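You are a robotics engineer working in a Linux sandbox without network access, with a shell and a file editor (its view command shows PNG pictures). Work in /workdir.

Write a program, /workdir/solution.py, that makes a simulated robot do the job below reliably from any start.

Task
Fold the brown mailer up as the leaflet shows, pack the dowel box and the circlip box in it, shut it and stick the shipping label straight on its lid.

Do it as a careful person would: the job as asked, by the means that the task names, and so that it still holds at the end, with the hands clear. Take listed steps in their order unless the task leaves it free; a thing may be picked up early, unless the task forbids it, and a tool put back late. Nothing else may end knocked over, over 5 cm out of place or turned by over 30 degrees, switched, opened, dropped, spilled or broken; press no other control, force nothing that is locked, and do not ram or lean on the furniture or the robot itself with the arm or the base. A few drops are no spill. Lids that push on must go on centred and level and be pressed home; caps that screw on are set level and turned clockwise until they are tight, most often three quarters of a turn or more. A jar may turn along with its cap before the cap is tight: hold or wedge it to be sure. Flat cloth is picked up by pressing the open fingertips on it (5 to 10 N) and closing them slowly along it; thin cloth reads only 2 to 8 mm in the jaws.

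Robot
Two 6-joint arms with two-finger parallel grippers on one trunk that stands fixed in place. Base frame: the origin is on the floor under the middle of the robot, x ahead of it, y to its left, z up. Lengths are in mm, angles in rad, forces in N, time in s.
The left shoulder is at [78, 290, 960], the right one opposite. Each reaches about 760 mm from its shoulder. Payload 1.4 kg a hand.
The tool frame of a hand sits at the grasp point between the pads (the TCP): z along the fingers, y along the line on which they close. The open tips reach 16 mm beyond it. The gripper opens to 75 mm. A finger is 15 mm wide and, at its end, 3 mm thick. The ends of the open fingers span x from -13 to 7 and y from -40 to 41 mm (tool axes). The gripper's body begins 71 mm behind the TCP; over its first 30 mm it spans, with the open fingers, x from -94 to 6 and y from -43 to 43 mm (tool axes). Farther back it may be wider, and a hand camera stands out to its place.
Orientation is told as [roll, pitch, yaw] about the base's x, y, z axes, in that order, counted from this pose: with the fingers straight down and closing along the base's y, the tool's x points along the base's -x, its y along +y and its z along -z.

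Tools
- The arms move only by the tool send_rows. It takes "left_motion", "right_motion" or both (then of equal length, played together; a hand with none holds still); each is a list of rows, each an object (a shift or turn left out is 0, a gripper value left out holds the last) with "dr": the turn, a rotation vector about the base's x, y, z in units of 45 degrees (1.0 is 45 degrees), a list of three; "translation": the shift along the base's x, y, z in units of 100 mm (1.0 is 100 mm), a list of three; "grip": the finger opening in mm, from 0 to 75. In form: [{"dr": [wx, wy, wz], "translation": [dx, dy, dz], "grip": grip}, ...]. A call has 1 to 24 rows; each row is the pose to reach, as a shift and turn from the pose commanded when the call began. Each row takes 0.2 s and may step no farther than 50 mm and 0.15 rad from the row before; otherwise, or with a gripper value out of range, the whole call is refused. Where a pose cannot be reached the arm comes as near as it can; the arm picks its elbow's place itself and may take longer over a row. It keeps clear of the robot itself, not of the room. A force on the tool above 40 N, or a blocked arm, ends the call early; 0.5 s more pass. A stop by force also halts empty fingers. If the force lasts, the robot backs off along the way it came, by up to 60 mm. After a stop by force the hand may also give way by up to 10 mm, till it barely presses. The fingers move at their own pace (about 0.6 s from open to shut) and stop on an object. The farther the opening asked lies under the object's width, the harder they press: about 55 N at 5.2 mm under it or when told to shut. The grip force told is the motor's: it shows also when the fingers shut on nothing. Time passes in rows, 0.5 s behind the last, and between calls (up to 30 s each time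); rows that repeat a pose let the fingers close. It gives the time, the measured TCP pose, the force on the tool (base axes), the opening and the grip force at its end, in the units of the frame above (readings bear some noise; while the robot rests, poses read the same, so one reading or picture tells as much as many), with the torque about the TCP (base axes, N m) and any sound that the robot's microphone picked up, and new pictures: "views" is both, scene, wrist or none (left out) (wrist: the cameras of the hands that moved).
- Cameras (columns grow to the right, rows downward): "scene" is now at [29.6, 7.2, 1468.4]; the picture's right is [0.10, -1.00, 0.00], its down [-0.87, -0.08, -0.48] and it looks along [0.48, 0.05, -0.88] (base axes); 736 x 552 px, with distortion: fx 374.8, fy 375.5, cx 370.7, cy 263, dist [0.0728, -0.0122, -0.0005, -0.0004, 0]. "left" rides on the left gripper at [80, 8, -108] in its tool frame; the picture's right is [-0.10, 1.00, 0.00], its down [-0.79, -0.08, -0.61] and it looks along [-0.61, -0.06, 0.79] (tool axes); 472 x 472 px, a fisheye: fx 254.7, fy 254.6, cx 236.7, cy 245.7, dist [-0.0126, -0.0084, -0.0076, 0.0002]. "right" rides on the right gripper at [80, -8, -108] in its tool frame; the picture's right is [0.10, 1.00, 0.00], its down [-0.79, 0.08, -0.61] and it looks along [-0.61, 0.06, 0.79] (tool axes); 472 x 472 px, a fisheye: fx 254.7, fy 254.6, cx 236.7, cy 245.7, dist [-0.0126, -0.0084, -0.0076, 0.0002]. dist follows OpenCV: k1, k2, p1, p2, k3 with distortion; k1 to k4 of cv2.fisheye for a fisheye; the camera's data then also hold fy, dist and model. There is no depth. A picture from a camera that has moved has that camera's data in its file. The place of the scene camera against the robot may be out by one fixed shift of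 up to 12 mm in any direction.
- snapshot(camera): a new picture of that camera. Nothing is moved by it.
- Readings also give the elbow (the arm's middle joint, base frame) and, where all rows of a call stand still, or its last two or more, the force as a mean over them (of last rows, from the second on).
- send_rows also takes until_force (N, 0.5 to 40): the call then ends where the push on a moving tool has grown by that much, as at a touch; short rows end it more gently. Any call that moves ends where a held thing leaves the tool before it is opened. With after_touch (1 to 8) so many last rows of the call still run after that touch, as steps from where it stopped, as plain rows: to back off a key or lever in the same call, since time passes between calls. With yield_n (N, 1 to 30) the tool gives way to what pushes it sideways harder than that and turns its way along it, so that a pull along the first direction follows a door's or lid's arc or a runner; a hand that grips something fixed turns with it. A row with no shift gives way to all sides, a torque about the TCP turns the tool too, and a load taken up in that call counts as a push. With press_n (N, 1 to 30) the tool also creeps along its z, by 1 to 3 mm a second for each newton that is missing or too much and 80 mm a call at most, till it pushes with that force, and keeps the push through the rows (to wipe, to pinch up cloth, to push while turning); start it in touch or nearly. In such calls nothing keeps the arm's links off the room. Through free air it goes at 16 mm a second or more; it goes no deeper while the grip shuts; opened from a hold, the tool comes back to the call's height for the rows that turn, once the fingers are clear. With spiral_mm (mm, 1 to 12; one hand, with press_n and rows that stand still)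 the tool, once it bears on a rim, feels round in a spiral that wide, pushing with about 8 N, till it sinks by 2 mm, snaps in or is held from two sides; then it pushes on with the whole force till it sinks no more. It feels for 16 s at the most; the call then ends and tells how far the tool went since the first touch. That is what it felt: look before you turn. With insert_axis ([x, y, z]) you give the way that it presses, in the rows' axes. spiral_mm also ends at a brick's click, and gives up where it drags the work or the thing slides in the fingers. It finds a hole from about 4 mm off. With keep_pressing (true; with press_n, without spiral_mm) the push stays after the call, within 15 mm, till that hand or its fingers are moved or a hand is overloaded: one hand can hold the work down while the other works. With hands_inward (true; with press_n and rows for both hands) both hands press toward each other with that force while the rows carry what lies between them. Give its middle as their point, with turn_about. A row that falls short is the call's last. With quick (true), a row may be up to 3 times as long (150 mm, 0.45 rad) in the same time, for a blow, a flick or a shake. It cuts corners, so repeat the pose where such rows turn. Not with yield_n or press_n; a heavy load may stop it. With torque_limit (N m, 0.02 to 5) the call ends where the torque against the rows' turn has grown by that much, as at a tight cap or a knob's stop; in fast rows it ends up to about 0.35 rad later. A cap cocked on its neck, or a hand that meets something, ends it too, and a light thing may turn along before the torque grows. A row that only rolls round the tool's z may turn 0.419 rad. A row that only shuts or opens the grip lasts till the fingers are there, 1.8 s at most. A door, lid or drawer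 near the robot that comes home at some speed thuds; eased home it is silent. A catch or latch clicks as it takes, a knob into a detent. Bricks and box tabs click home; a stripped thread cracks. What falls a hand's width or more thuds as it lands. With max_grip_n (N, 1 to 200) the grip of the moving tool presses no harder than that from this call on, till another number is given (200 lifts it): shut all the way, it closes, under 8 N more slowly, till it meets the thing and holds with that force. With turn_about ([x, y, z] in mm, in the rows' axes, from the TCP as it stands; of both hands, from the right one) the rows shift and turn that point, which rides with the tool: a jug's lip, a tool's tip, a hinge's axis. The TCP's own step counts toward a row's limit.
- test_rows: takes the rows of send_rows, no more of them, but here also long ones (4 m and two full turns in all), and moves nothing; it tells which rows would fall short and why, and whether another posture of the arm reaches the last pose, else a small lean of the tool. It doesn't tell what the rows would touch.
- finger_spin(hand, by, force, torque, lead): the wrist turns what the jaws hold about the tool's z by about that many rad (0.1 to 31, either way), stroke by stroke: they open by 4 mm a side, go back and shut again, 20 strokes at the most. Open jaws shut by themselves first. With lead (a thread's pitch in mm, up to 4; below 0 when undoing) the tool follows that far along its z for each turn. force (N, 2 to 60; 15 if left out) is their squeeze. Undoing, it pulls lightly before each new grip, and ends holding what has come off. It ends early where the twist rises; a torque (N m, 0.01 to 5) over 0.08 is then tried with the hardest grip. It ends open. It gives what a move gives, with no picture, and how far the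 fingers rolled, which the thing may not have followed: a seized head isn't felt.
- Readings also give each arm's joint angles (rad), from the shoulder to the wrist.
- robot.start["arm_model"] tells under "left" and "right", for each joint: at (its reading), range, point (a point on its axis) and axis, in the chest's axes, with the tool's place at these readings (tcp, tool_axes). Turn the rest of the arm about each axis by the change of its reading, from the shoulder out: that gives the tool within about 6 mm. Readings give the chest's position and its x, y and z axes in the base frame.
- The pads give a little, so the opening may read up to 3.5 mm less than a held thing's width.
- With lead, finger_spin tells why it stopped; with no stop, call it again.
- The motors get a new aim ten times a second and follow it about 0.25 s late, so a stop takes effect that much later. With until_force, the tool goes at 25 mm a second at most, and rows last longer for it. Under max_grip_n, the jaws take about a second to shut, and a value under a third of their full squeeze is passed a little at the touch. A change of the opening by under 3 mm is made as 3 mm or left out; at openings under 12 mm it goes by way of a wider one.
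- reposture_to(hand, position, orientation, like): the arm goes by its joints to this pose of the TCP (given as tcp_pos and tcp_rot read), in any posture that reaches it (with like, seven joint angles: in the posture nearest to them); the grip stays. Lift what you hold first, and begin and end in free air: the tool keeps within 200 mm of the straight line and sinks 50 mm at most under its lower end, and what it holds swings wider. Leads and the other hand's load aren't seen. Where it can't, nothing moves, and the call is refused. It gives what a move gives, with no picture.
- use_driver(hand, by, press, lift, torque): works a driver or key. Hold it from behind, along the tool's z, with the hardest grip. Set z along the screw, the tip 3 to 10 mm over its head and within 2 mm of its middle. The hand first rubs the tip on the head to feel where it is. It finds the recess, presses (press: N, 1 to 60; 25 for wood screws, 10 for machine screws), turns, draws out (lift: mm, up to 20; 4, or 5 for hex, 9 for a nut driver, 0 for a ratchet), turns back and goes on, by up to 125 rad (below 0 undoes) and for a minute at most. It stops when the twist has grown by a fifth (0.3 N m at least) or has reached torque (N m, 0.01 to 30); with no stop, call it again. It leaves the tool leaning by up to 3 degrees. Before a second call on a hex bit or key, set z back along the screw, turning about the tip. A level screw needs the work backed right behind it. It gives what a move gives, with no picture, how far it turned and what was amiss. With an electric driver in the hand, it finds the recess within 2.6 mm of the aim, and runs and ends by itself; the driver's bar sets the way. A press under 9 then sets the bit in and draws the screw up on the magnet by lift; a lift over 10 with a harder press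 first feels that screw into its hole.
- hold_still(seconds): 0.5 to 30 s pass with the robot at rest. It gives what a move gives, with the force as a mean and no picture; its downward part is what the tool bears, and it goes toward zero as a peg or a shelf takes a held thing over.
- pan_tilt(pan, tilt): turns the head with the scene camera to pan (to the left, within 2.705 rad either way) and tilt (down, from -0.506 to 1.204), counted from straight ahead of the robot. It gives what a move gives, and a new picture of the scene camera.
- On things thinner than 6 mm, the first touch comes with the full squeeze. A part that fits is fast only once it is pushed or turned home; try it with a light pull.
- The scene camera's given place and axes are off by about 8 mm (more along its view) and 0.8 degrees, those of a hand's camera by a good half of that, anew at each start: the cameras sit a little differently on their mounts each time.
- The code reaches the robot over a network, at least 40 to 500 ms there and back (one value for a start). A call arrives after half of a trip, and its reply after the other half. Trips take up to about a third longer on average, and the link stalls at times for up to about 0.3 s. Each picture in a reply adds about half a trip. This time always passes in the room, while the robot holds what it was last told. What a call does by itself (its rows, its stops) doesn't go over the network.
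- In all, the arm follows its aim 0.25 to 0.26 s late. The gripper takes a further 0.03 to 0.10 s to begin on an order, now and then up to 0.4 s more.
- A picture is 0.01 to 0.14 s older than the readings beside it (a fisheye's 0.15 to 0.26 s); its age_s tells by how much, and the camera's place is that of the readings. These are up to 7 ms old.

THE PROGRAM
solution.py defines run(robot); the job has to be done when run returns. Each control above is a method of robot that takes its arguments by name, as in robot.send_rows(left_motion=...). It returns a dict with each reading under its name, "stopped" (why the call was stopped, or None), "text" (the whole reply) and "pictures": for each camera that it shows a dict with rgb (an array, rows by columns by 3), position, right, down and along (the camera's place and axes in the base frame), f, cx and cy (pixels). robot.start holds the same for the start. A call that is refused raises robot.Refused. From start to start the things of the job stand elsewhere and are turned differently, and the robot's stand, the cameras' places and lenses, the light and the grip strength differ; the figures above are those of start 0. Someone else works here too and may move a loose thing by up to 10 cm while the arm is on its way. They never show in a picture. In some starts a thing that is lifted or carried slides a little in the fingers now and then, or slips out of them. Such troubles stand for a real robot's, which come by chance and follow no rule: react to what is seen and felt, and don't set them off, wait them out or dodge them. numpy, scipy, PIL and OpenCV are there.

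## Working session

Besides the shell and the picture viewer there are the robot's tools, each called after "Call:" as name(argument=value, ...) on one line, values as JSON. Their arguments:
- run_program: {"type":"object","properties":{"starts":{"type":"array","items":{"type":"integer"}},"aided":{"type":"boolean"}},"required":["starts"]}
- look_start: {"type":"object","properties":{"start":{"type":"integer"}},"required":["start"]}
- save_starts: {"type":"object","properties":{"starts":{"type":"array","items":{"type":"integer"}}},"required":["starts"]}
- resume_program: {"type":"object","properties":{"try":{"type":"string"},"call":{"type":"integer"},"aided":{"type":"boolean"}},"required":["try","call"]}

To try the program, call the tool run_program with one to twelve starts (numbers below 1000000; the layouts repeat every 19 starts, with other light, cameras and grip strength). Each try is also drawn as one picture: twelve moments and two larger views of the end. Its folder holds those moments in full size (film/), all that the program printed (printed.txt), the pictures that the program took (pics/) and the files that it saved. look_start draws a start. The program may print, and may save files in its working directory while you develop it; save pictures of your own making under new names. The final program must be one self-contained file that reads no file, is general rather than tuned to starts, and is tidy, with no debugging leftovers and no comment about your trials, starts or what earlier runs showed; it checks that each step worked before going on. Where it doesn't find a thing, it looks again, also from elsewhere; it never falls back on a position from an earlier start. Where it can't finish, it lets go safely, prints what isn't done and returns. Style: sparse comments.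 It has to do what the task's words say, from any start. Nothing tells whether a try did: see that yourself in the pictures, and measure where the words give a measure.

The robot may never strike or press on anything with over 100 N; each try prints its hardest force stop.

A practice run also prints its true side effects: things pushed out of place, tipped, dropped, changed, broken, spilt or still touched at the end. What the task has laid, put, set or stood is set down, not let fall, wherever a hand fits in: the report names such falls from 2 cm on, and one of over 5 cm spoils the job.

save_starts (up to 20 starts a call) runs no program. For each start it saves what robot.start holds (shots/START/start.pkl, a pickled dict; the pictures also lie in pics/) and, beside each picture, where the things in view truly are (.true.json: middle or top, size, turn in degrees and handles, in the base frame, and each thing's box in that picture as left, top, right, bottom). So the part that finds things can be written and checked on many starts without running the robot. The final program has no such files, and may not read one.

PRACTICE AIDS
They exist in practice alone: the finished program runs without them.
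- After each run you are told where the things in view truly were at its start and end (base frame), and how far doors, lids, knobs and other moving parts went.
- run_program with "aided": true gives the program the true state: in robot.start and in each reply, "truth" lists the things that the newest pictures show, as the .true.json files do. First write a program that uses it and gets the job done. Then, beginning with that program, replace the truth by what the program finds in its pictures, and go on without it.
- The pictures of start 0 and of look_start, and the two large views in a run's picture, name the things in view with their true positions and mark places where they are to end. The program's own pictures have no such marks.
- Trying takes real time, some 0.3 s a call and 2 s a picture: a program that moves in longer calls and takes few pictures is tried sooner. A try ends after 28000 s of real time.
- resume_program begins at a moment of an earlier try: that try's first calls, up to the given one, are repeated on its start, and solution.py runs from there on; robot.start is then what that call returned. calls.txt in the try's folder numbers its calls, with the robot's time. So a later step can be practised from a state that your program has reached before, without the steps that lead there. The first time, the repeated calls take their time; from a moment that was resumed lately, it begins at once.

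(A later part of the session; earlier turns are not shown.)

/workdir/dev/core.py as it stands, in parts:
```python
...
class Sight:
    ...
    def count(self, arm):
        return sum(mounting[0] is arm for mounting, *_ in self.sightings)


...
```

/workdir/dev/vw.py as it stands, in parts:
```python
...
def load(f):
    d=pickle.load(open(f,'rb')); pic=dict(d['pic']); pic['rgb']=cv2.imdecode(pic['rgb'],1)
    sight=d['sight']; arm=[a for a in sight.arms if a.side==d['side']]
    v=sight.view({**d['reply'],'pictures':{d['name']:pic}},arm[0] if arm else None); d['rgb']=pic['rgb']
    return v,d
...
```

```bash
cd /workdir; sed -n '/== 3/,$p' runs/087_start0/log.txt | cut -c1-250
```

```text
57 == 3 the front wall t=116 real=133
59 raise_front/press/press R[15. 92.  3.] lag[ 3.  1. -3.] f[ 1. -1.  8.] g0.0 M351,40,-118 
60 raise_front/press/press R[15. 92. -5.] lag[4. 1. 4.] f[ 2. -1. 20.] g0.0 M351,40,-118 
62   fit card [ 355.   44. -118.] share 0.99 err 3.8,4.1,0.5 bw=-0(0) [1]
64 raise_front/hook L[ -52. -122.    0.] lag[ 2. -0.  1.] f[ 0. -0.  8.] g29.8 M351,40,-118 
65 raise_front/hook L[ -52. -113.   19.] lag[ 3.  2. -1.] f[ 0. -6. -1.] g30.5 M351,40,-118 z746 t5 bw=5
66 raise_front/hook L[ -52. -113.   19.] lag[-1. 54. 22.] f[ 0. -0. -0.] g30.0 M351,41,-118 bw=0
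67 raise_front/hook L[ -52. -122.   42.] lag[1. 1. 1.] f[-1. -1.  1.] g30.0 M351,41,-118 
69   fit card [ 355.   44. -118.] share 0.98 err 4.2,3.2,0.4 bw=-0(0) [1]
71 raise_front/hook L[ -52. -122.    0.] lag[ 2. -0.  0.] f[-0. -1.  5.] g29.8 M351,41,-118 
72 raise_front/hook L[ -52. -113.   19.] lag[ 3.  3. -2.] f[-0. -6. -1.] g30.5 M351,41,-118 z747 t6 bw=6
73 raise_front/hook L[ -52. -113.   19.] lag[2. 1. 2.] f[ 1. -9. -0.] g30.5 M352,41,-118 z747 t6 
74 raise_front L[-52.  60. 155.] lag[1. 4. 2.] f[ 0. -4. -1.] g30.0 M401,14,-118 z795 t93 fw=5 bw=93
75 raise_front/pinch L[-52.  60. 146.] lag[ 3. -4.  3.] f[ 1. -0.  2.] g2.4 M399,16,-118 z795 t90 fw=2 bw=90
76 raise_front/release R[15. 92. 31.] lag[ 2. -0. -4.] f[-1.  1. -1.] g0.0 M399,16,-118 z796 t90 
77 raise_front R[230.  40. 150.] lag[-2.  2.  1.] f[-1.  1. -0.] g0.0 M399,16,-118 z796 t90 
78 raise_front L[-52. -54.  42.] lag[ 0. -2.  0.] f[ 0. -1.  2.] g2.4 M350,44,-119 fw=89 bw=42
79   fit card [ 354.   47. -118.] share 0.91 err 4.1,3.1,0.7 bw=43(42) [1]
81 raise_front/press/press R[62. 32.  3.] lag[ 2.  2. -1.] f[ 1. -0. 10.] g0.0 M350,44,-119 
82 raise_front/press/press R[62. 32.  1.] lag[ 4.  2. -0.] f[ 2. -1. 24.] g0.0 M350,44,-119 
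83 raise_front L[-52. -16.  20.] lag[-2.  5.  1.] f[ 1. -4. 18.] g30.2 M352,44,-120 lfe=-47 rfe=-47 fw=153
85 raise_front L[-52. -52.  44.] lag[-1. -1.  1.] f[ 1. -1. -1.] g30.2 M352,44,-120 lfe=-42 rfe=-42 fw=95
86   fit card [ 356.   48. -119.] share 0.84 err 4.2,3.8,0.6 bw=41(42) [1]
87 raise_front/pinch L[-52. -57.  42.] lag[0. 2. 1.] f[ 1. -0.  2.] g2.4 M352,44,-120 fw=89
88 raise_front/hold_front/hold L[-52. -55.  42.] lag[-2.  0. -0.] f[ 1.  0. 14.] g2.4 M352,44,-120 
89 raise_front/hand_over/release R[62. 32. 31.] lag[ 0. -0. -4.] f[ 0.  1. -0.] g0.0 M353,44,-120 
91   fit card [ 356.   48. -119.] share 0.86 err 3.4,4.1,0.7  [1]
91 == 4 the back wall t=204 real=237
93 raise_back/carry L[-24. -74.  42.] lag[0. 3. 2.] f[-1.  1.  2.] g2.4 M342,35,-107 
94   fit card [ 347.   39. -106.] share 0.84 err 4.7,4.2,0.5  [1]
95 raise_back/carry/hold_front/hold L[-52. -55.  42.] lag[-1.  0.  0.] f[ 3. -1. 14.] g2.4 M342,35,-107 
97 raise_back R[ 76. 170.  92.] lag[ 0. -2.  3.] f[ 0. -1. -0.] g70.3 M343,35,-107 
98 raise_back/pinch R[ 76. 128. 129.] lag[ 1.  1. -1.] f[-1.  1. -0.] g2.2 M343,35,-107 z743 t1 bw=57
99 raise_back R[ 76.  -1. 119.] lag[ 7.  4. -4.] f[ 7. -4. 22.] g2.2 M343,36,-106 lbe=-8 rbe=-8 bw=142 lid=-47
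101 raise_back R[154. 108. 153.] lag[-0. -1. -3.] f[-1.  1.  0.] g60.2 M344,36,-106 lbe=-13 rbe=-13 bw=82 lid=-30
103   fit card [ 348.   40. -106.] share 0.86 err 3.8,3.6,-0.1 bw=84(82) lid=-36(-30) [1]
103 == 5 the ears t=240 real=306
105 fold_ears/carry L[ -5. -26.  42.] lag[-1.  3.  2.] f[ 0.  1. -1.] g2.4 M382,-1,-89 
106   fit card [388.   1. -89.] share 0.59 err 5.9,3.4,0.5  [1]
107 fold_ears/carry/hold_front/hold L[-52. -55.  42.] lag[-3. -0. -1.] f[-1. -2. 15.] g2.4 M383,-1,-89 
109 fold_ears/fold_ear R[54. 35. 12.] lag[ 9.  6. -0.] f[ 2. -2.  1.] g0.0 M384,5,-86 rbe=136 bw=75
111 fold_ears/fold_ear R[100.   5.  85.] lag[-2. -2. -2.] f[0. 1. 0.] g0.0 M384,5,-86 rbe=78 bw=68
113   fit card [389.   8. -86.] share 0.78 err 4.8,3.4,0.2 rbe=78(78) bw=68(68) lid=-26(-30) [1]
115 fold_ears/fold_ear R[ 54. -35.  12.] lag[ 2. -3. -2.] f[1. 2. 0.] g0.0 M385,5,-86 rfe=156
117 fold_ears/fold_ear R[100.  -5.  85.] lag[ 1. -3. -3.] f[-0. -1. -0.] g0.0 M385,5,-86 rfe=90
119   fit card [389.   8. -86.] share 0.83 err 4.0,4.1,0.0 rfe=90(90) bw=68(68) lid=-25(-30) [1]
121 fold_ears/take_front R[ 52. -55.  42.] lag[3. 1. 1.] f[ 1. -0. -0.] g34.1 M385,4,-86 
122 fold_ears/take_front/pinch R[ 52. -55.  42.] lag[3. 1. 1.] f[ 1. -1.  2.] g2.4 M385,4,-86 
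123 fold_ears/take_front/hold_front/hold R[ 52. -55.  42.] lag[ 5. -1. -1.] f[ 2. -1. 15.] g2.4 M385,4,-86 
124 fold_ears/take_front/hand_over/release L[-52. -54.  87.] lag[-1.  1. -2.] f[ 0.  0. -1.] g28.3 M386,4,-87 
126   fit card [390.   8. -87.] share 0.82 err 4.2,3.6,0.3  [1]
128 fold_ears/fold_ear L[-54.  35.  12.] lag[-25.  39.  19.] f[-11.   0.   5.] g0.0 M390,-3,-91 lbe=93 bw=83
130 fold_ears/fold_ear L[-100.    5.   85.] lag[ 1. -1. -4.] f[ 1.  1. -0.] g0.0 M390,-3,-91 lbe=52
132   fit card [395.   1. -90.] share 0.83 err 4.7,3.8,-0.1 lbe=55(52) bw=85(83) lid=-36(-30) [1]
134 fold_ears/fold_ear L[-54.  35.  12.] lag[-1.  3.  4.] f[-1. -2. -1.] g0.0 M390,-3,-90 lbe=155 bw=74
136 fold_ears/fold_ear L[-100.    5.   85.] lag[ 1. -2. -3.] f[-1. -0. -1.] g0.0 M390,-2,-90 lbe=90
138   fit card [395.   1. -90.] share 0.82 err 4.7,3.4,0.2 lbe=91(90) bw=74(74) lid=-28(-29) [1]
140 fold_ears/fold_ear L[-54. -35.  12.] lag[-2. -5. -2.] f[0. 2. 0.] g0.0 M390,-2,-90 lfe=156
142 fold_ears/fold_ear L[-100.   -5.   85.] lag[ 1. -2. -3.] f[ 0. -0.  0.] g0.0 M390,-1,-89 lfe=90
144   fit card [394.   2. -89.] share 0.88 err 4.4,3.3,-0.1 lfe=90(90) bw=74(74) lid=-28(-29) [1]
144 == 6 one side t=342 real=492
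146 first_side/carry R[ 84. -87.  42.] lag[-3.  5.  1.] f[-1.  1.  3.] g2.4 M359,-21,-84 
147   fit card [364. -17. -84.] share 0.87 err 4.8,3.9,-0.1  [1]
148 first_side/carry/hold_front/hold R[ 52. -55.  42.] lag[ 5. -1. -0.] f[ 3. -2. 15.] g2.4 M361,-22,-85 
150 first_side/carry R[ 60. -62.  42.] lag[0. 4. 1.] f[-1.  1.  3.] g2.4 M357,-24,-84 
151   fit card [362. -20. -84.] share 0.88 err 4.7,4.2,0.2  [1]
152 first_side/carry/hold_front/hold R[ 52. -55.  42.] lag[ 6. -1. -1.] f[ 1. -1. 15.] g2.4 M357,-24,-84 
154 first_side/take_lid L[-62. 108. 105.] lag[-1.  2. -0.] f[-0.  1. -0.] g68.2 M357,-24,-84 
155 first_side/take_lid/pinch L[-62. 108. 105.] lag[ 0. -4.  6.] f[-1.  1.  2.] g2.2 M358,-24,-85 bw=70 lid=-8
156 first_side/take_lid/hold L[-37.  54.  62.] lag[-2.  9. -4.] f[-0.  2. 11.] g2.2 M358,-24,-85 bw=84 lid=-18
157 first_side/take_lid/hand_over/release R[ 52. -54.  87.] lag[ 2. -1. -3.] f[ 0. -0. -1.] g27.6 M358,-24,-85 fw=92 bw=92 lid=-28
159   fit card [362. -20. -84.] share 0.95 err 4.0,3.9,0.6  [1]
161 first_side/raise_side/hook R[222.   8.   0.] lag[-1.  2. -0.] f[-0. -0.  6.] g35.5 M358,-24,-85 
162 first_side/raise_side/hook R[214.   8.  19.] lag[-2.  1. -2.] f[ 5. -1.  0.] g36.0 M357,-24,-85 rwt=7 riw=6
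163 first_side/raise_side/hook R[214.   8.  19.] lag[ 0. -1. -1.] f[7. 0. 1.] g36.0 M357,-24,-85 
164 first_side/raise_side R[178. -10.  30.] lag[-0. -0. -1.] f[ 2.  1. -0.] g35.8 M357,-23,-85 rwt=17 riw=15 row=12
165 first_side/raise_side/pinch R[172. -10.  38.] lag[-5.  1.  2.] f[-2.  0. -0.] g2.2 M357,-24,-85 row=18 bw=90 lid=-24
166 first_side/raise_side R[ 82. -10.  99.] lag[ 4. -8. -8.] f[ 3.  0. -4.] g2.2 M348,-28,-86 z744 t2 rwt=5 riw=0 row=90 rbe=90 lid=-21
167 first_side/raise_side R[148. -10. 136.] lag[-0. -3. -3.] f[-1. -1.  0.] g30.0 M350,-29,-85 riw=5 row=44 rbe=83 bw=87
168 first_side/latch_side R[ 66. -10.  98.] lag[ 5. -3. -3.] f[ 2. -1.  1.] g61.9 M349,-29,-85 rwt=23 riw=16 row=90 rbe=90
169 first_side/latch_side R[ 42. -10.  66.] lag[10. -2. -2.] f[ 2. -1.  3.] g55.7 M349,-28,-85 rwt=68 riw=24
170 first_side/latch_side R[66. 20. 26.] lag[-0. 29. 34.] f[ 1. -1.  8.] g29.5 M354,-29,-84 z756 t16 riw=36 bw=91 lid=-8
171 first_side/latch_side R[85. 20. 22.] lag[-15.  35.  35.] f[-1.  1.  4.] g0.0 M352,-28,-84 z753 t12 riw=47 row=78 bw=84 lid=-3
172 first_side/latch_side R[88. 20. 22.] lag[-22.  35.  36.] f[-1.  1.  5.] g13.0 M351,-28,-84 z752 t12 rbe=87
173 first_side/latch_side R[89. 20. 12.] lag[-26.  38.  38.] f[-2.  2. 12.] g13.0 M353,-28,-84 z758 t18 rwt=57 riw=61 row=82 rbe=98 lid=2
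174 first_side/latch_side R[85.  0. 95.] lag[ 1. -0. -3.] f[ 1. -1. -1.] g26.9 M315,-27,-85 z744 t3 rwt=45 riw=32 row=53 rbe=78 bw=58 lid=10
176   fit card [346. -19. -83.] share 0.27 err 31.4,7.9,1.3  [1]
176   fit card [330. -23. -84.] share 0.37 err 14.9,4.0,0.4  [1]
178 first_side/latch_side R[ 66. -10.  98.] lag[-2. -4. -1.] f[-0. -1.  0.] g61.9 M313,-27,-84 z760 t20 rwt=53 riw=35 row=80 rbe=84 lid=27
179 first_side/latch_side R[ 42. -10.  66.] lag[-2.  7.  4.] f[-0. -0.  3.] g53.3 M312,-27,-84 z758 t18 rwt=46 riw=62 row=88 rbe=93
180 first_side/latch_side R[66. 20. 26.] lag[-9. 17. 25.] f[ 3. -4. 12.] g29.8 M322,-21,-83 z764 t25 rwt=33 riw=104 lid=34
181 first_side/latch_side R[85. 20. 22.] lag[-10.  20.  30.] f[ 3. -7. 16.] g21.4 M324,-21,-82 z763 t24 riw=114 rbe=90
182 first_side/latch_side R[88. 20. 22.] lag[-16.  21.  30.] f[ 9. -8. 18.] g21.1 M326,-18,-83 z764 t25 
183 !! stopped in row 13 (right hand): the force on the tool passed its limit at 41 N (the readings are from after the stop); the commanded pose is now the measured one
183 first_side/latch_side R[89. 20. 12.] lag[-19.  24.  41.] f[ 4. -2.  4.] g19.7 M329,-15,-82 z763 t23 bw=61 lid=30
183 FAILED a hand was stopped: stopped in row 13 (right hand): the force on the tool passed its limit at 41 N (the readings are from after the stop); the commanded pose is now the measured one
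```

```bash
cd /workdir; for k in 2 9; do echo START $k; sed -n '/== 6/,$p' runs/087_start$k/log.txt | cut -c1-200 | sed 's/first_side\///' | head -48; done
```

```text
START 2
126 == 6 one side t=274 real=449
128 carry L[-79. -54.  42.] lag[-0.  3.  1.] f[ 1. -0.  2.] g2.4 M374,29,-95 fw=88
129   fit card [379.  24. -95.] share 0.98 err 5.2,-5.5,-0.4  [1]
130 carry/hold_front/hold L[-52. -55.  42.] lag[-2.  1.  1.] f[-2. -0. 17.] g2.4 M376,30,-93 
132 take_lid R[ 62. 114. 102.] lag[ 3.  0. -1.] f[ 0. -1.  1.] g67.7 M376,30,-93 
133 take_lid/pinch R[ 62. 114. 102.] lag[ 1. -6.  4.] f[1. 1. 2.] g2.4 M377,30,-93 lid=-4 bw=66
134 take_lid/hold R[37. 54. 62.] lag[ 3.  2. -6.] f[ 1.  3. 11.] g2.3 M377,30,-93 lid=-23 bw=88
135 take_lid/hand_over/release L[-52. -54.  87.] lag[ 1. -1. -2.] f[ 0. -1. -0.] g27.5 M377,30,-93 fw=92 lid=-28 bw=92
137   fit card [382.  25. -94.] share 0.96 err 4.6,-5.4,-1.0  [1]
139 raise_side/hook L[-223.    8.    0.] lag[ 1.  3. -1.] f[ 1. -1.  7.] g36.3 M377,30,-93 
140 raise_side/hook L[-214.    8.   19.] lag[-0.  1. -2.] f[-6. -1.  0.] g37.0 M374,34,-93 liw=6 lwt=7
141 raise_side/hook L[-214.    8.   19.] lag[-3. -2. -1.] f[-7.  1. -0.] g37.1 M374,34,-93 
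142 raise_side L[-178.  -10.   30.] lag[2. 0. 2.] f[-1.  0.  0.] g36.6 M374,34,-93 liw=13 lwt=26 low=10
143 raise_side/pinch L[-172.  -10.   38.] lag[ 2. -0. -0.] f[0. 0. 1.] g2.1 M374,34,-93 low=16 lid=-25
144 raise_side L[-82. -10.  99.] lag[ -4. -10.  -8.] f[-6. -2. -4.] g2.1 M361,35,-93 z743 t2 liw=-1 lwt=8 low=90 lbe=90 lid=-17
145 raise_side L[-148.  -10.  136.] lag[-1. -2. -4.] f[ 1. -1. -1.] g30.1 M362,35,-93 liw=4 lwt=11 low=44 lbe=78 bw=81
146 latch_side L[-66. -10.  98.] lag[-2. -3. -1.] f[-2. -0.  1.] g62.0 M362,35,-93 liw=12 lwt=26 low=90 lbe=90
147 latch_side L[-42. -10.  66.] lag[-9. -3. -3.] f[-2. -1.  2.] g53.8 M362,35,-93 liw=25 lwt=67
148 latch_side L[-66.  20.  26.] lag[-2. -1.  4.] f[-0. -1.  1.] g29.1 M362,35,-93 z744 t3 liw=84 bw=84
149 latch_side L[-85.  20.  22.] lag[-3.  2.  7.] f[-3. -3.  6.] g8.5 M363,35,-94 z744 t3 liw=116 lwt=63
150 latch_side L[-88.  20.  22.] lag[-2.  2.  4.] f[-1. -1.  2.] g12.1 M363,35,-94 
151 latch_side L[-89.  20.  12.] lag[-1.  3.  8.] f[-1. -3. 11.] g12.7 M363,35,-94 
152 latch_side L[-85.  -0.  95.] lag[-2. -1. -3.] f[-0. -2. -0.] g26.9 M358,34,-94 liw=68 lwt=37 low=52 lbe=79 bw=80
154   fit card [363.  28. -94.] share 0.68 err 5.5,-6.3,-0.5  [1]
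156 latch_side L[-66. -10.  98.] lag[ 2. -6. -0.] f[-0.  1.  0.] g62.0 M358,34,-94 
157 latch_side L[-42. -10.  66.] lag[-13.  -6.   2.] f[-3. -3.  9.] g53.2 M358,34,-94 liw=71 lwt=45
158 !! stopped in row 10 (left hand): the held thing left the tool; the commanded pose is now the measured one
159 latch_side L[-66.  20.  26.] lag[-36.  -9.  -4.] f[-7. -3.  6.] g28.3 M366,31,-96 liw=79 lfe=66 fw=88 lwt=55 low=7 lbe=66 lid=-20
160 latch_side L[-85.  20.  22.] lag[-54.  -5.   7.] f[-9. -5. 14.] g3.4 M367,30,-96 liw=101 lfe=71 lwt=8 low=-0 bw=84
161 latch_side L[-88.  20.  22.] lag[-36.  -4.   4.] f[-5. -1.  5.] g13.3 M367,30,-96 liw=87 lfe=83 lwt=42
162 latch_side L[-89.  20.  12.] lag[-34.  -5.  12.] f[-7. -9. 26.] g13.9 M367,30,-96 liw=96 lfe=90 lwt=35
163 latch_side L[-85.  -0.  95.] lag[ 4. -1. -6.] f[-1.  1. -0.] g27.2 M367,29,-95 liw=64 fw=92 lwt=32 low=23 lbe=78
165   fit card [372.  23. -96.] share 0.56 err 5.8,-5.9,-1.3  [1]
167 latch_side L[-66. -10.  98.] lag[ 8. -4. -1.] f[-0. -1.  1.] g62.1 M367,29,-96 liw=73 lwt=36 low=26 lid=-22
168 latch_side L[-42. -10.  66.] lag[-4. -4.  2.] f[-2. -3.  7.] g53.4 M367,29,-96 liw=84 lwt=42
169 latch_side L[-66.  20.  26.] lag[4. 2. 0.] f[-0.  0.  0.] g29.1 M367,29,-96 liw=67 lwt=32 low=19 lbe=87 bw=88
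170 latch_side L[-85.  20.  22.] lag[1. 3. 3.] f[-2. -3.  6.] g2.1 M369,29,-97 lbe=92 lid=-27
171 latch_side L[-88.  20.  22.] lag[ 5.  1. -0.] f[-1. -1.  0.] g12.1 M369,29,-96 
172 latch_side L[-89.  20.  12.] lag[  1. -14. -10.] f[-2. -3.  9.] g12.1 M369,29,-96 fw=89 low=14 lbe=87
173 latch_side L[-85.   0.  95.] lag[ 5. -0. -5.] f[-1.  0. -0.] g27.1 M369,29,-96 lbe=78
175   fit card [374.  23. -97.] share 0.72 err 5.2,-5.9,-1.5  [1]
177 latch_side L[-66. -10.  98.] lag[ 9. -5.  0.] f[ 1. -0.  0.] g62.1 M368,29,-96 
178 latch_side L[-42. -10.  66.] lag[ 1. -7. -8.] f[-0. -1.  1.] g53.1 M368,29,-96 bw=90
179 latch_side L[-66.  20.  26.] lag[9. 0. 2.] f[ 1. -0.  0.] g28.7 M368,29,-96 
180 latch_side L[-85.  20.  22.] lag[8. 1. 1.] f[ 1. -0.  0.] g0.0 M368,29,-96 
181 latch_side L[-88.  20.  22.] lag[ 7.  0. -0.] f[ 0. -1. -0.] g13.0 M368,29,-96 
182 latch_side L[-89.  20.  12.] lag[ 9.  2. -0.] f[-0.  1.  8.] g13.1 M368,29,-96 fw=92
183 latch_side L[-85.   0.  95.] lag[ 6. -1. -4.] f[ 0. -0. -1.] g26.9 M368,29,-96 low=10 lbe=71
START 9
125 == 6 one side t=296 real=443
127 carry L[-87. -66.  42.] lag[5. 5. 4.] f[2. 1. 2.] g2.4 M376,24,-96 
128   fit card [385.  22. -96.] share 0.93 err 8.7,-2.4,0.1  [1]
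129 carry/hold_front/hold L[-52. -55.  42.] lag[-1.  1.  3.] f[-3. -2. 16.] g2.4 M376,24,-96 
131 take_lid R[ 62. 110. 103.] lag[ 3.  1. -2.] f[ 0.  2. -0.] g68.0 M377,24,-95 
132 take_lid/pinch R[ 62. 110. 103.] lag[ 2. -6.  4.] f[ 1. -0.  1.] g2.2 M377,24,-95 bw=69 lid=-7
133 take_lid/hold R[37. 54. 62.] lag[ 3.  2. -6.] f[ 1.  2. 11.] g2.0 M377,24,-95 bw=88 lid=-22
134 take_lid/hand_over/release L[-52. -54.  87.] lag[-1.  1. -1.] f[ 0. -0. -2.] g28.4 M377,24,-95 fw=92 bw=92 lid=-29
136   fit card [385.  22. -96.] share 0.92 err 8.4,-2.4,-0.6  [1]
138 raise_side/hook L[-223.    8.    0.] lag[-1.  4. -1.] f[-0.  2.  6.] g36.4 M377,24,-95 
139 raise_side/hook L[-214.    8.   19.] lag[ 2.  2. -4.] f[-5.  0. -0.] g36.9 M377,25,-95 liw=6 lwt=6
140 raise_side/hook L[-214.    8.   19.] lag[-1. -1. -0.] f[-6. -1.  1.] g37.1 M376,25,-95 
141 raise_side L[-178.  -10.   30.] lag[2. 1. 2.] f[-1. -0. -1.] g36.6 M376,25,-95 liw=18 lwt=20 low=11
142 raise_side/pinch L[-172.  -10.   38.] lag[4. 1. 2.] f[2. 1. 1.] g2.0 M376,26,-95 low=19 bw=89 lid=-24
143 raise_side L[-82. -10.  99.] lag[-4. -9. -7.] f[-4.  0. -4.] g2.0 M366,29,-94 z744 t2 liw=1 lwt=6 low=90 lbe=90 lid=-19
144 raise_side L[-148.  -10.  136.] lag[-2. -1. -3.] f[ 1.  0. -1.] g30.1 M367,30,-95 liw=6 low=44 bw=84 lbe=79
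145 latch_side L[-66. -10.  98.] lag[-4. -4. -2.] f[-2. -1.  1.] g62.1 M367,30,-95 liw=17 lwt=21 low=90 lbe=90
146 latch_side L[-42. -10.  66.] lag[-10.  -3.  -3.] f[-2. -1.  2.] g55.8 M367,30,-95 liw=25 lwt=68
147 latch_side L[-66.  20.  26.] lag[ 0. 11. 29.] f[ -0. -10.  16.] g29.1 M393,28,-99 liw=40 bw=91 lid=-26
148 latch_side L[-85.  20.  22.] lag[-4. 17. 37.] f[ -2. -13.  19.] g6.1 M396,27,-100 liw=120 lwt=59
149 latch_side L[-88.  20.  22.] lag[-0. 18. 35.] f[-2. -8. 16.] g12.8 M396,27,-100 liw=90 lwt=52
150 latch_side L[-89.  20.  12.] lag[-1. 17. 40.] f[ -2. -16.  28.] g12.9 M396,27,-100 
151 latch_side L[-85.   0.  95.] lag[-3. -0. -3.] f[1. 1. 0.] g27.2 M388,25,-97 liw=64 lwt=38 low=51
153   fit card [396.  21. -97.] share 0.93 err 7.4,-3.5,0.1  [1]
155 latch_side L[-66. -10.  98.] lag[ 3. -6. -0.] f[-0.  1.  1.] g62.2 M388,25,-97 
156 latch_side L[-42. -10.  66.] lag[-13.  -7.   0.] f[-2. -3.  7.] g53.4 M388,25,-97 liw=72 lwt=48
157 latch_side L[-66.  20.  26.] lag[-2.  5.  6.] f[ 0. -0.  1.] g28.7 M391,24,-97 liw=98 lwt=54 low=18
158 latch_side L[-85.  20.  22.] lag[-0.  5. 10.] f[-1. -2.  5.] g2.0 M391,24,-97 lfe=93 liw=102 lbe=93
159 latch_side L[-88.  20.  22.] lag[0. 4. 6.] f[-1. -0.  2.] g12.1 M391,24,-97 liw=105
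160 latch_side L[-89.  20.  12.] lag[ 3. -9. -8.] f[-1. -1.  6.] g12.1 M390,24,-97 liw=121 lwt=62
161 latch_side L[-85.   0.  95.] lag[ 1. -2. -1.] f[ 0. -0. -0.] g27.0 M390,24,-97 lfe=90 liw=70 lwt=37 low=31
163   fit card [397.  21. -97.] share 0.76 err 7.4,-2.7,-0.2  [1]
165 latch_side L[-66. -10.  98.] lag[ 2. -5. -1.] f[-0. -1.  0.] g62.1 M389,24,-97 
166 latch_side L[-42. -10.  66.] lag[-9. -6. -2.] f[-2. -1.  4.] g54.1 M389,24,-97 liw=83 lwt=44
167 latch_side L[-66.  20.  26.] lag[0. 2. 3.] f[0. 0. 1.] g28.7 M389,24,-97 lfe=92 liw=105 lwt=51 low=20
168 latch_side L[-85.  20.  22.] lag[-0.  3.  9.] f[-0. -3.  6.] g2.0 M389,24,-97 
169 latch_side L[-88.  20.  22.] lag[1. 1. 4.] f[-1. -0.  1.] g12.1 M389,24,-97 liw=108
170 latch_side L[-89.  20.  12.] lag[  3. -12. -10.] f[ 1. -0.  3.] g12.1 M389,24,-97 liw=123 lwt=60 low=16
171 latch_side L[-85.   0.  95.] lag[-1. -2. -2.] f[-0. -0.  0.] g26.9 M389,25,-97 lfe=90 liw=72 lwt=37 low=29
173   fit card [397.  22. -97.] share 0.78 err 7.6,-3.3,-0.1  [1]
175 latch_side L[-66. -10.  98.] lag[ 3. -6.  1.] f[-1. -1.  0.] g61.9 M389,25,-97 
176 latch_side L[-42. -10.  66.] lag[-7. -7. -2.] f[-1. -0.  3.] g54.1 M389,25,-97 lfe=93 liw=86 lwt=43
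177 latch_side L[-66.  20.  26.] lag[-1.  3.  4.] f[-0. -0.  0.] g28.6 M389,25,-97 liw=105 lwt=50 low=21
178 latch_side L[-85.  20.  22.] lag[-0.  5.  9.] f[ 0. -3.  7.] g2.0 M389,24,-97 
179 latch_side L[-88.  20.  22.] lag[-0.  3.  4.] f[-0.  1.  1.] g12.1 M389,24,-97 liw=110
180 latch_side L[-89.  20.  12.] lag[  3. -12. -10.] f[ 0. -0.  4.] g12.1 M389,24,-97 lfe=90 liw=124 lwt=58 low=17
181 latch_side L[-85.  -0.  95.] lag[-2. -1. -3.] f[-0. -0. -2.] g27.0 M389,25,-97 liw=73 lwt=37 low=29
183   fit card [396.  22. -97.] share 0.79 err 8.2,-3.3,-0.1  [1]
```

View /workdir/runs/087_start0/film.png

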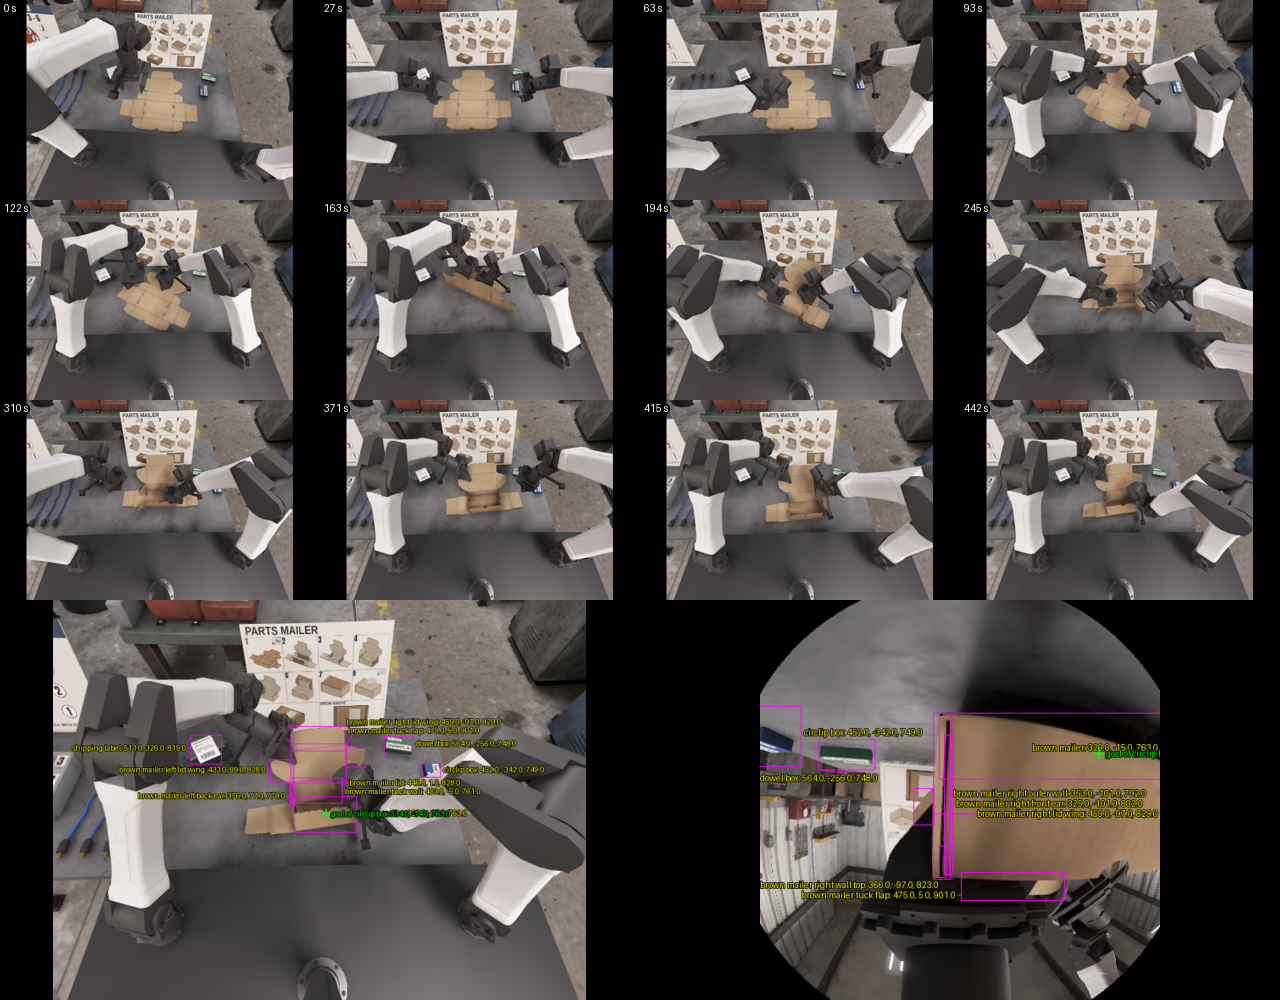

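```bash
cd /workdir; cat > dev/tr.py <<'EOF'
import sys,pickle
def short(n): return ''.join(w[0] for w in n.split()[2:]) if n.count(' ')>2 else 'lid'
def stream(f):
    with open(f,'rb') as h:
        while True:
            try: yield pickle.load(h)
            except EOFError: return
run,a,b,*keys=sys.argv[1:]
for n,c,r in stream(f'/workdir/runs/{run}/replies.pkl'):
    if int(a)<=n<=int(b) and c=='send_rows':
        A={short(t['name']):t['now'] for t in r.get('truth',[]) if 'now' in t}
        M=[t for t in r.get('truth',[]) if t['name']=='brown mailer']
        print(n,'t=%.1f'%r['time_s'],M and (M[0]['centre'],M[0]['yaw'],M[0]['tilt']),' '.join(f'{k}={A[k]:.1f}' for k in keys if k in A))
EOF
python dev/tr.py 087_start0 165 171 fw bw lid row rwt riw rfe rbe; python dev/tr.py 087_start9 142 148 fw bw lid low lwt liw lfe lbe;  python dev/tr.py 087_start2 143 152 fw bw lid low lwt liw lfe lbe; for k in 11 13; do echo START $k; sed -n '/== 6/,$p' runs/087_start$k/log.txt | cut -c1-200 | sed 's/first_side\///' | head -26; done
```

```text
165 t=387.6 ([357.0, -24.0, 742.0], -85.0, 0) bw=89.7 lid=-24.2 row=18.5 rwt=19.1 riw=16.6 rfe=90.1 rbe=79.3
166 t=391.8 ([348.0, -28.0, 744.0], -86.0, 2) fw=92.5 lid=-21.2 row=90.4 rwt=5.4 riw=0.5 rfe=90.1 rbe=90.0
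167 t=395.4 ([350.0, -29.0, 742.0], -85.0, 0) bw=86.9 lid=-21.9 row=43.9 rwt=7.0 riw=5.2 rfe=90.1 rbe=82.6
168 t=399.9 ([349.0, -29.0, 742.0], -85.0, 0) bw=87.2 lid=-22.3 row=90.4 rwt=22.7 riw=15.8 rfe=90.1 rbe=90.0
169 t=402.1 ([349.0, -28.0, 741.0], -85.0, 0) fw=92.5 bw=87.3 lid=-22.4 row=90.2 rwt=68.3 riw=24.0 rfe=90.1 rbe=89.8
170 t=404.9 ([354.0, -29.0, 756.0], -84.0, 16) bw=91.4 lid=-7.7 row=90.0 rwt=68.4 riw=36.4 rfe=90.1 rbe=89.5
171 t=406.9 ([352.0, -28.0, 753.0], -84.0, 12) bw=83.9 lid=-3.3 row=77.7 rwt=66.7 riw=46.9 rfe=90.2 rbe=90.5
142 t=335.2 ([376.0, 26.0, 742.0], -95.0, 0) bw=88.6 lid=-23.8 low=19.3 lwt=18.3 liw=16.1 lfe=89.4 lbe=76.7
143 t=338.7 ([366.0, 29.0, 744.0], -94.0, 2) fw=92.5 lid=-19.0 low=90.4 lwt=5.5 liw=1.1 lfe=90.0 lbe=90.0
144 t=342.3 ([367.0, 30.0, 742.0], -95.0, 0) bw=83.6 lid=-19.3 low=44.0 lwt=7.0 liw=6.0 lfe=89.5 lbe=79.3
145 t=346.7 ([367.0, 30.0, 742.0], -95.0, 0) bw=83.8 lid=-19.5 low=90.4 lwt=21.3 liw=16.9 lfe=90.0 lbe=90.1
146 t=348.7 ([367.0, 30.0, 741.0], -95.0, 0) fw=92.5 bw=83.9 lid=-19.6 low=90.3 lwt=67.9 liw=24.6 lfe=89.8 lbe=89.8
147 t=351.8 ([393.0, 28.0, 741.0], -99.0, 0) fw=91.4 bw=91.4 lid=-25.6 low=89.8 lwt=69.3 liw=39.9 lfe=89.5 lbe=89.5
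148 t=353.7 ([396.0, 27.0, 742.0], -100.0, 0) fw=91.3 bw=91.4 lid=-25.3 low=90.4 lwt=59.3 liw=119.7 lfe=90.0 lbe=90.0
143 t=310.1 ([374.0, 34.0, 742.0], -93.0, 0) bw=90.0 lid=-24.7 low=15.6 lwt=26.0 liw=12.7 lfe=88.1 lbe=78.5
144 t=314.0 ([361.0, 35.0, 743.0], -93.0, 2) fw=92.5 lid=-16.8 low=90.4 lwt=8.1 liw=-1.3 lfe=90.0 lbe=90.1
145 t=317.4 ([362.0, 35.0, 742.0], -93.0, 0) bw=81.4 lid=-16.7 low=44.2 lwt=11.2 liw=4.1 lfe=88.2 lbe=78.2
146 t=321.7 ([362.0, 35.0, 742.0], -93.0, 0) bw=81.3 lid=-16.7 low=90.4 lwt=26.0 liw=12.1 lfe=90.0 lbe=90.1
147 t=323.5 ([362.0, 35.0, 741.0], -93.0, 0) fw=92.5 bw=81.4 lid=-17.1 low=90.3 lwt=67.0 liw=25.1 lfe=89.9 lbe=89.9
148 t=326.1 ([362.0, 35.0, 744.0], -93.0, 3) bw=84.4 lid=-17.2 low=89.9 lwt=69.2 liw=84.4 lfe=89.5 lbe=89.5
149 t=327.9 ([363.0, 35.0, 744.0], -94.0, 3) bw=84.4 lid=-17.5 low=90.4 lwt=63.3 liw=116.4 lfe=89.9 lbe=90.0
150 t=329.2 ([363.0, 35.0, 742.0], -94.0, 1) bw=82.3 lid=-17.6 low=90.4 lwt=63.8 liw=116.0 lfe=90.0 lbe=90.0
151 t=332.4 ([363.0, 35.0, 742.0], -94.0, 0) bw=82.3 lid=-18.3 low=90.4 lwt=63.9 liw=115.9 lfe=90.0 lbe=90.0
152 t=335.9 ([358.0, 34.0, 742.0], -94.0, 0) bw=80.0 lid=-16.2 low=51.7 lwt=36.8 liw=67.7 lfe=88.2 lbe=78.8
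START 11
131 == 6 one side t=280 real=443
133 carry R[ 87. -72.  42.] lag[-4.  6.  2.] f[-2.  1.  4.] g2.4 M376,-20,-84 
134   fit card [379. -18. -84.] share 0.90 err 2.8,1.7,0.2  [1]
135 carry/hold_front/hold R[ 52. -55.  42.] lag[ 3. -0.  1.] f[ 1. -2. 15.] g2.4 M376,-20,-84 
137 take_lid L[-62. 115. 100.] lag[-2.  1. -3.] f[ 1.  4. -0.] g68.1 M376,-20,-85 
138 take_lid/pinch L[-62. 115. 100.] lag[-1. -5.  3.] f[-1.  0.  1.] g2.1 M377,-21,-85 bw=63 lid=-1
139 take_lid/hold L[-37.  54.  62.] lag[-2.  4. -7.] f[-0.  3. 10.] g2.1 M377,-21,-85 bw=86 lid=-20
140 take_lid/hand_over/release R[ 52. -54.  87.] lag[ 1. -2. -3.] f[-0. -0. -1.] g27.6 M377,-21,-85 fw=92 bw=93 lid=-28
142   fit card [380. -19. -84.] share 0.92 err 2.8,1.7,0.6  [1]
144 raise_side/hook R[222.   8.   0.] lag[-1.  3. -1.] f[-0.  0.  5.] g36.3 M377,-21,-85 
145 raise_side/hook R[214.   8.  19.] lag[-4.  1. -3.] f[5. 1. 0.] g36.9 M376,-21,-85 rwt=7 riw=6
146 raise_side/hook R[214.   8.  19.] lag[-2.  0.  0.] f[ 6. -1.  0.] g36.9 M376,-21,-85 
147 raise_side R[178. -10.  30.] lag[2. 1. 0.] f[3. 1. 0.] g36.6 M376,-21,-85 row=11 rwt=18 riw=14 bw=90 lid=-25
148 raise_side/pinch R[172. -10.  38.] lag[-5.  2.  2.] f[-2. -0.  0.] g2.1 M376,-21,-85 row=17 rwt=23
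149 raise_side R[ 82. -10.  99.] lag[ 0. -7. -6.] f[ 4. -1. -3.] g2.1 M366,-23,-85 z743 t1 row=90 rwt=8 riw=-2 rbe=90 lid=-16
150 raise_side R[148. -10. 136.] lag[-0. -1. -4.] f[ 0.  0. -0.] g30.0 M366,-23,-85 row=43 riw=1 bw=81 rbe=76
151 latch_side R[ 66. -10.  98.] lag[ 1. -3. -1.] f[ 3. -1.  1.] g61.8 M366,-23,-85 row=90 rwt=23 riw=11 rbe=90
152 latch_side R[ 42. -10.  66.] lag[ 7. -3. -2.] f[ 2. -1.  4.] g54.0 M366,-23,-85 rwt=64 riw=28
153 latch_side R[66. 20. 26.] lag[-1.  0.  4.] f[-0. -2.  0.] g28.8 M366,-23,-85 z743 t1 rwt=68 riw=86
154 latch_side R[85. 20. 22.] lag[0. 3. 8.] f[ 3. -4.  7.] g8.4 M366,-23,-85 z743 t1 rwt=64 riw=116
155 latch_side R[88. 20. 22.] lag[-2.  4.  5.] f[ 1. -0.  0.] g12.6 M366,-23,-85 
156 latch_side R[89. 20. 12.] lag[-3.  1. -1.] f[-0.  1.  4.] g12.9 M366,-23,-85 
157 !! stopped in row 4 (right hand): the held thing left the tool; the commanded pose is now the measured one
158 latch_side R[85.  0. 95.] lag[ 2. -3. -4.] f[-1.  0. -1.] g24.9 M364,-23,-85 row=51 rwt=36 riw=68 rbe=79
160   fit card [367. -21. -84.] share 0.63 err 3.4,1.8,0.9  [1]
162 latch_side R[ 66. -10.  98.] lag[-3. -6. -2.] f[-0. -1.  0.] g61.8 M364,-23,-85 
START 13
153 == 6 one side t=380 real=523
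155 carry R[ 81. -83.  42.] lag[-3.  2.  1.] f[-1.  2.  3.] g2.6 M372,-14,-85 
156   fit card [364. -15. -85.] share 0.97 err -8.2,-0.8,-0.2  [1]
157 carry/hold_front/hold R[ 52. -55.  42.] lag[ 2. -2. -1.] f[ 1. -1. 14.] g2.6 M372,-15,-86 
159 take_lid L[-62. 107. 104.] lag[-4. -1. -3.] f[ 0.  3. -1.] g68.3 M372,-15,-86 
160 take_lid/pinch L[-62. 107. 104.] lag[-2. -7.  3.] f[-1.  0.  1.] g2.3 M373,-15,-86 lid=-9 bw=72
161 take_lid/hold L[-37.  54.  62.] lag[-5. -4. -9.] f[-0. -0.  8.] g2.3 M373,-15,-86 lid=-28 bw=92
162 take_lid/hand_over/release R[ 52. -54.  87.] lag[ 1. -3. -5.] f[ 0. -0. -1.] g28.1 M373,-15,-86 fw=92
164   fit card [365. -15. -86.] share 0.94 err -8.4,-0.0,0.2  [1]
166 raise_side/hook R[222.   8.   0.] lag[-1.  0. -0.] f[-1. -1.  7.] g36.0 M372,-15,-86 
167 raise_side/hook R[214.   8.  19.] lag[-0. -3. -3.] f[ 7. -1.  0.] g36.6 M370,-19,-86 riw=6 rwt=7
168 raise_side/hook R[214.   8.  19.] lag[ 2. -5. -3.] f[8. 1. 1.] g36.6 M370,-19,-86 
169 raise_side R[178. -10.  30.] lag[ 2. -2. -1.] f[2. 0. 1.] g36.3 M370,-17,-86 riw=19 rwt=19 row=8
170 raise_side/pinch R[172. -10.  38.] lag[-4. -1. -0.] f[-1. -0.  0.] g2.0 M370,-16,-86 row=16 lid=-25 bw=90
171 raise_side R[ 82. -10.  99.] lag[ 3. -8. -8.] f[ 4. -1. -4.] g2.0 M361,-17,-87 z743 t2 riw=2 rwt=5 row=90 rbe=90 lid=-22
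172 raise_side R[148. -10. 136.] lag[-0. -3. -4.] f[ 0. -0. -1.] g30.0 M361,-17,-86 riw=7 row=44 rbe=82 bw=86
173 latch_side R[ 66. -10.  98.] lag[ 1. -3. -3.] f[ 2. -1. -0.] g62.0 M361,-17,-86 riw=18 rwt=20 row=90 rbe=90
174 latch_side R[ 42. -10.  66.] lag[ 9. -3. -3.] f[ 3. -2.  4.] g54.1 M361,-17,-86 riw=25 rwt=68
175 !! stopped in row 8 (right hand): the force on the tool passed its limit at 40 N (the readings are from after the stop); the commanded pose is now the measured one
175 latch_side R[66. 20. 26.] lag[ -8. -23.  36.] f[-1. -0.  2.] g38.3 M366,-17,-85 rwt=71 lid=-25 bw=88
175 FAILED a hand was stopped: stopped in row 8 (right hand): the force on the tool passed its limit at 40 N (the readings are from after the stop); the commanded pose is now the measured one
```

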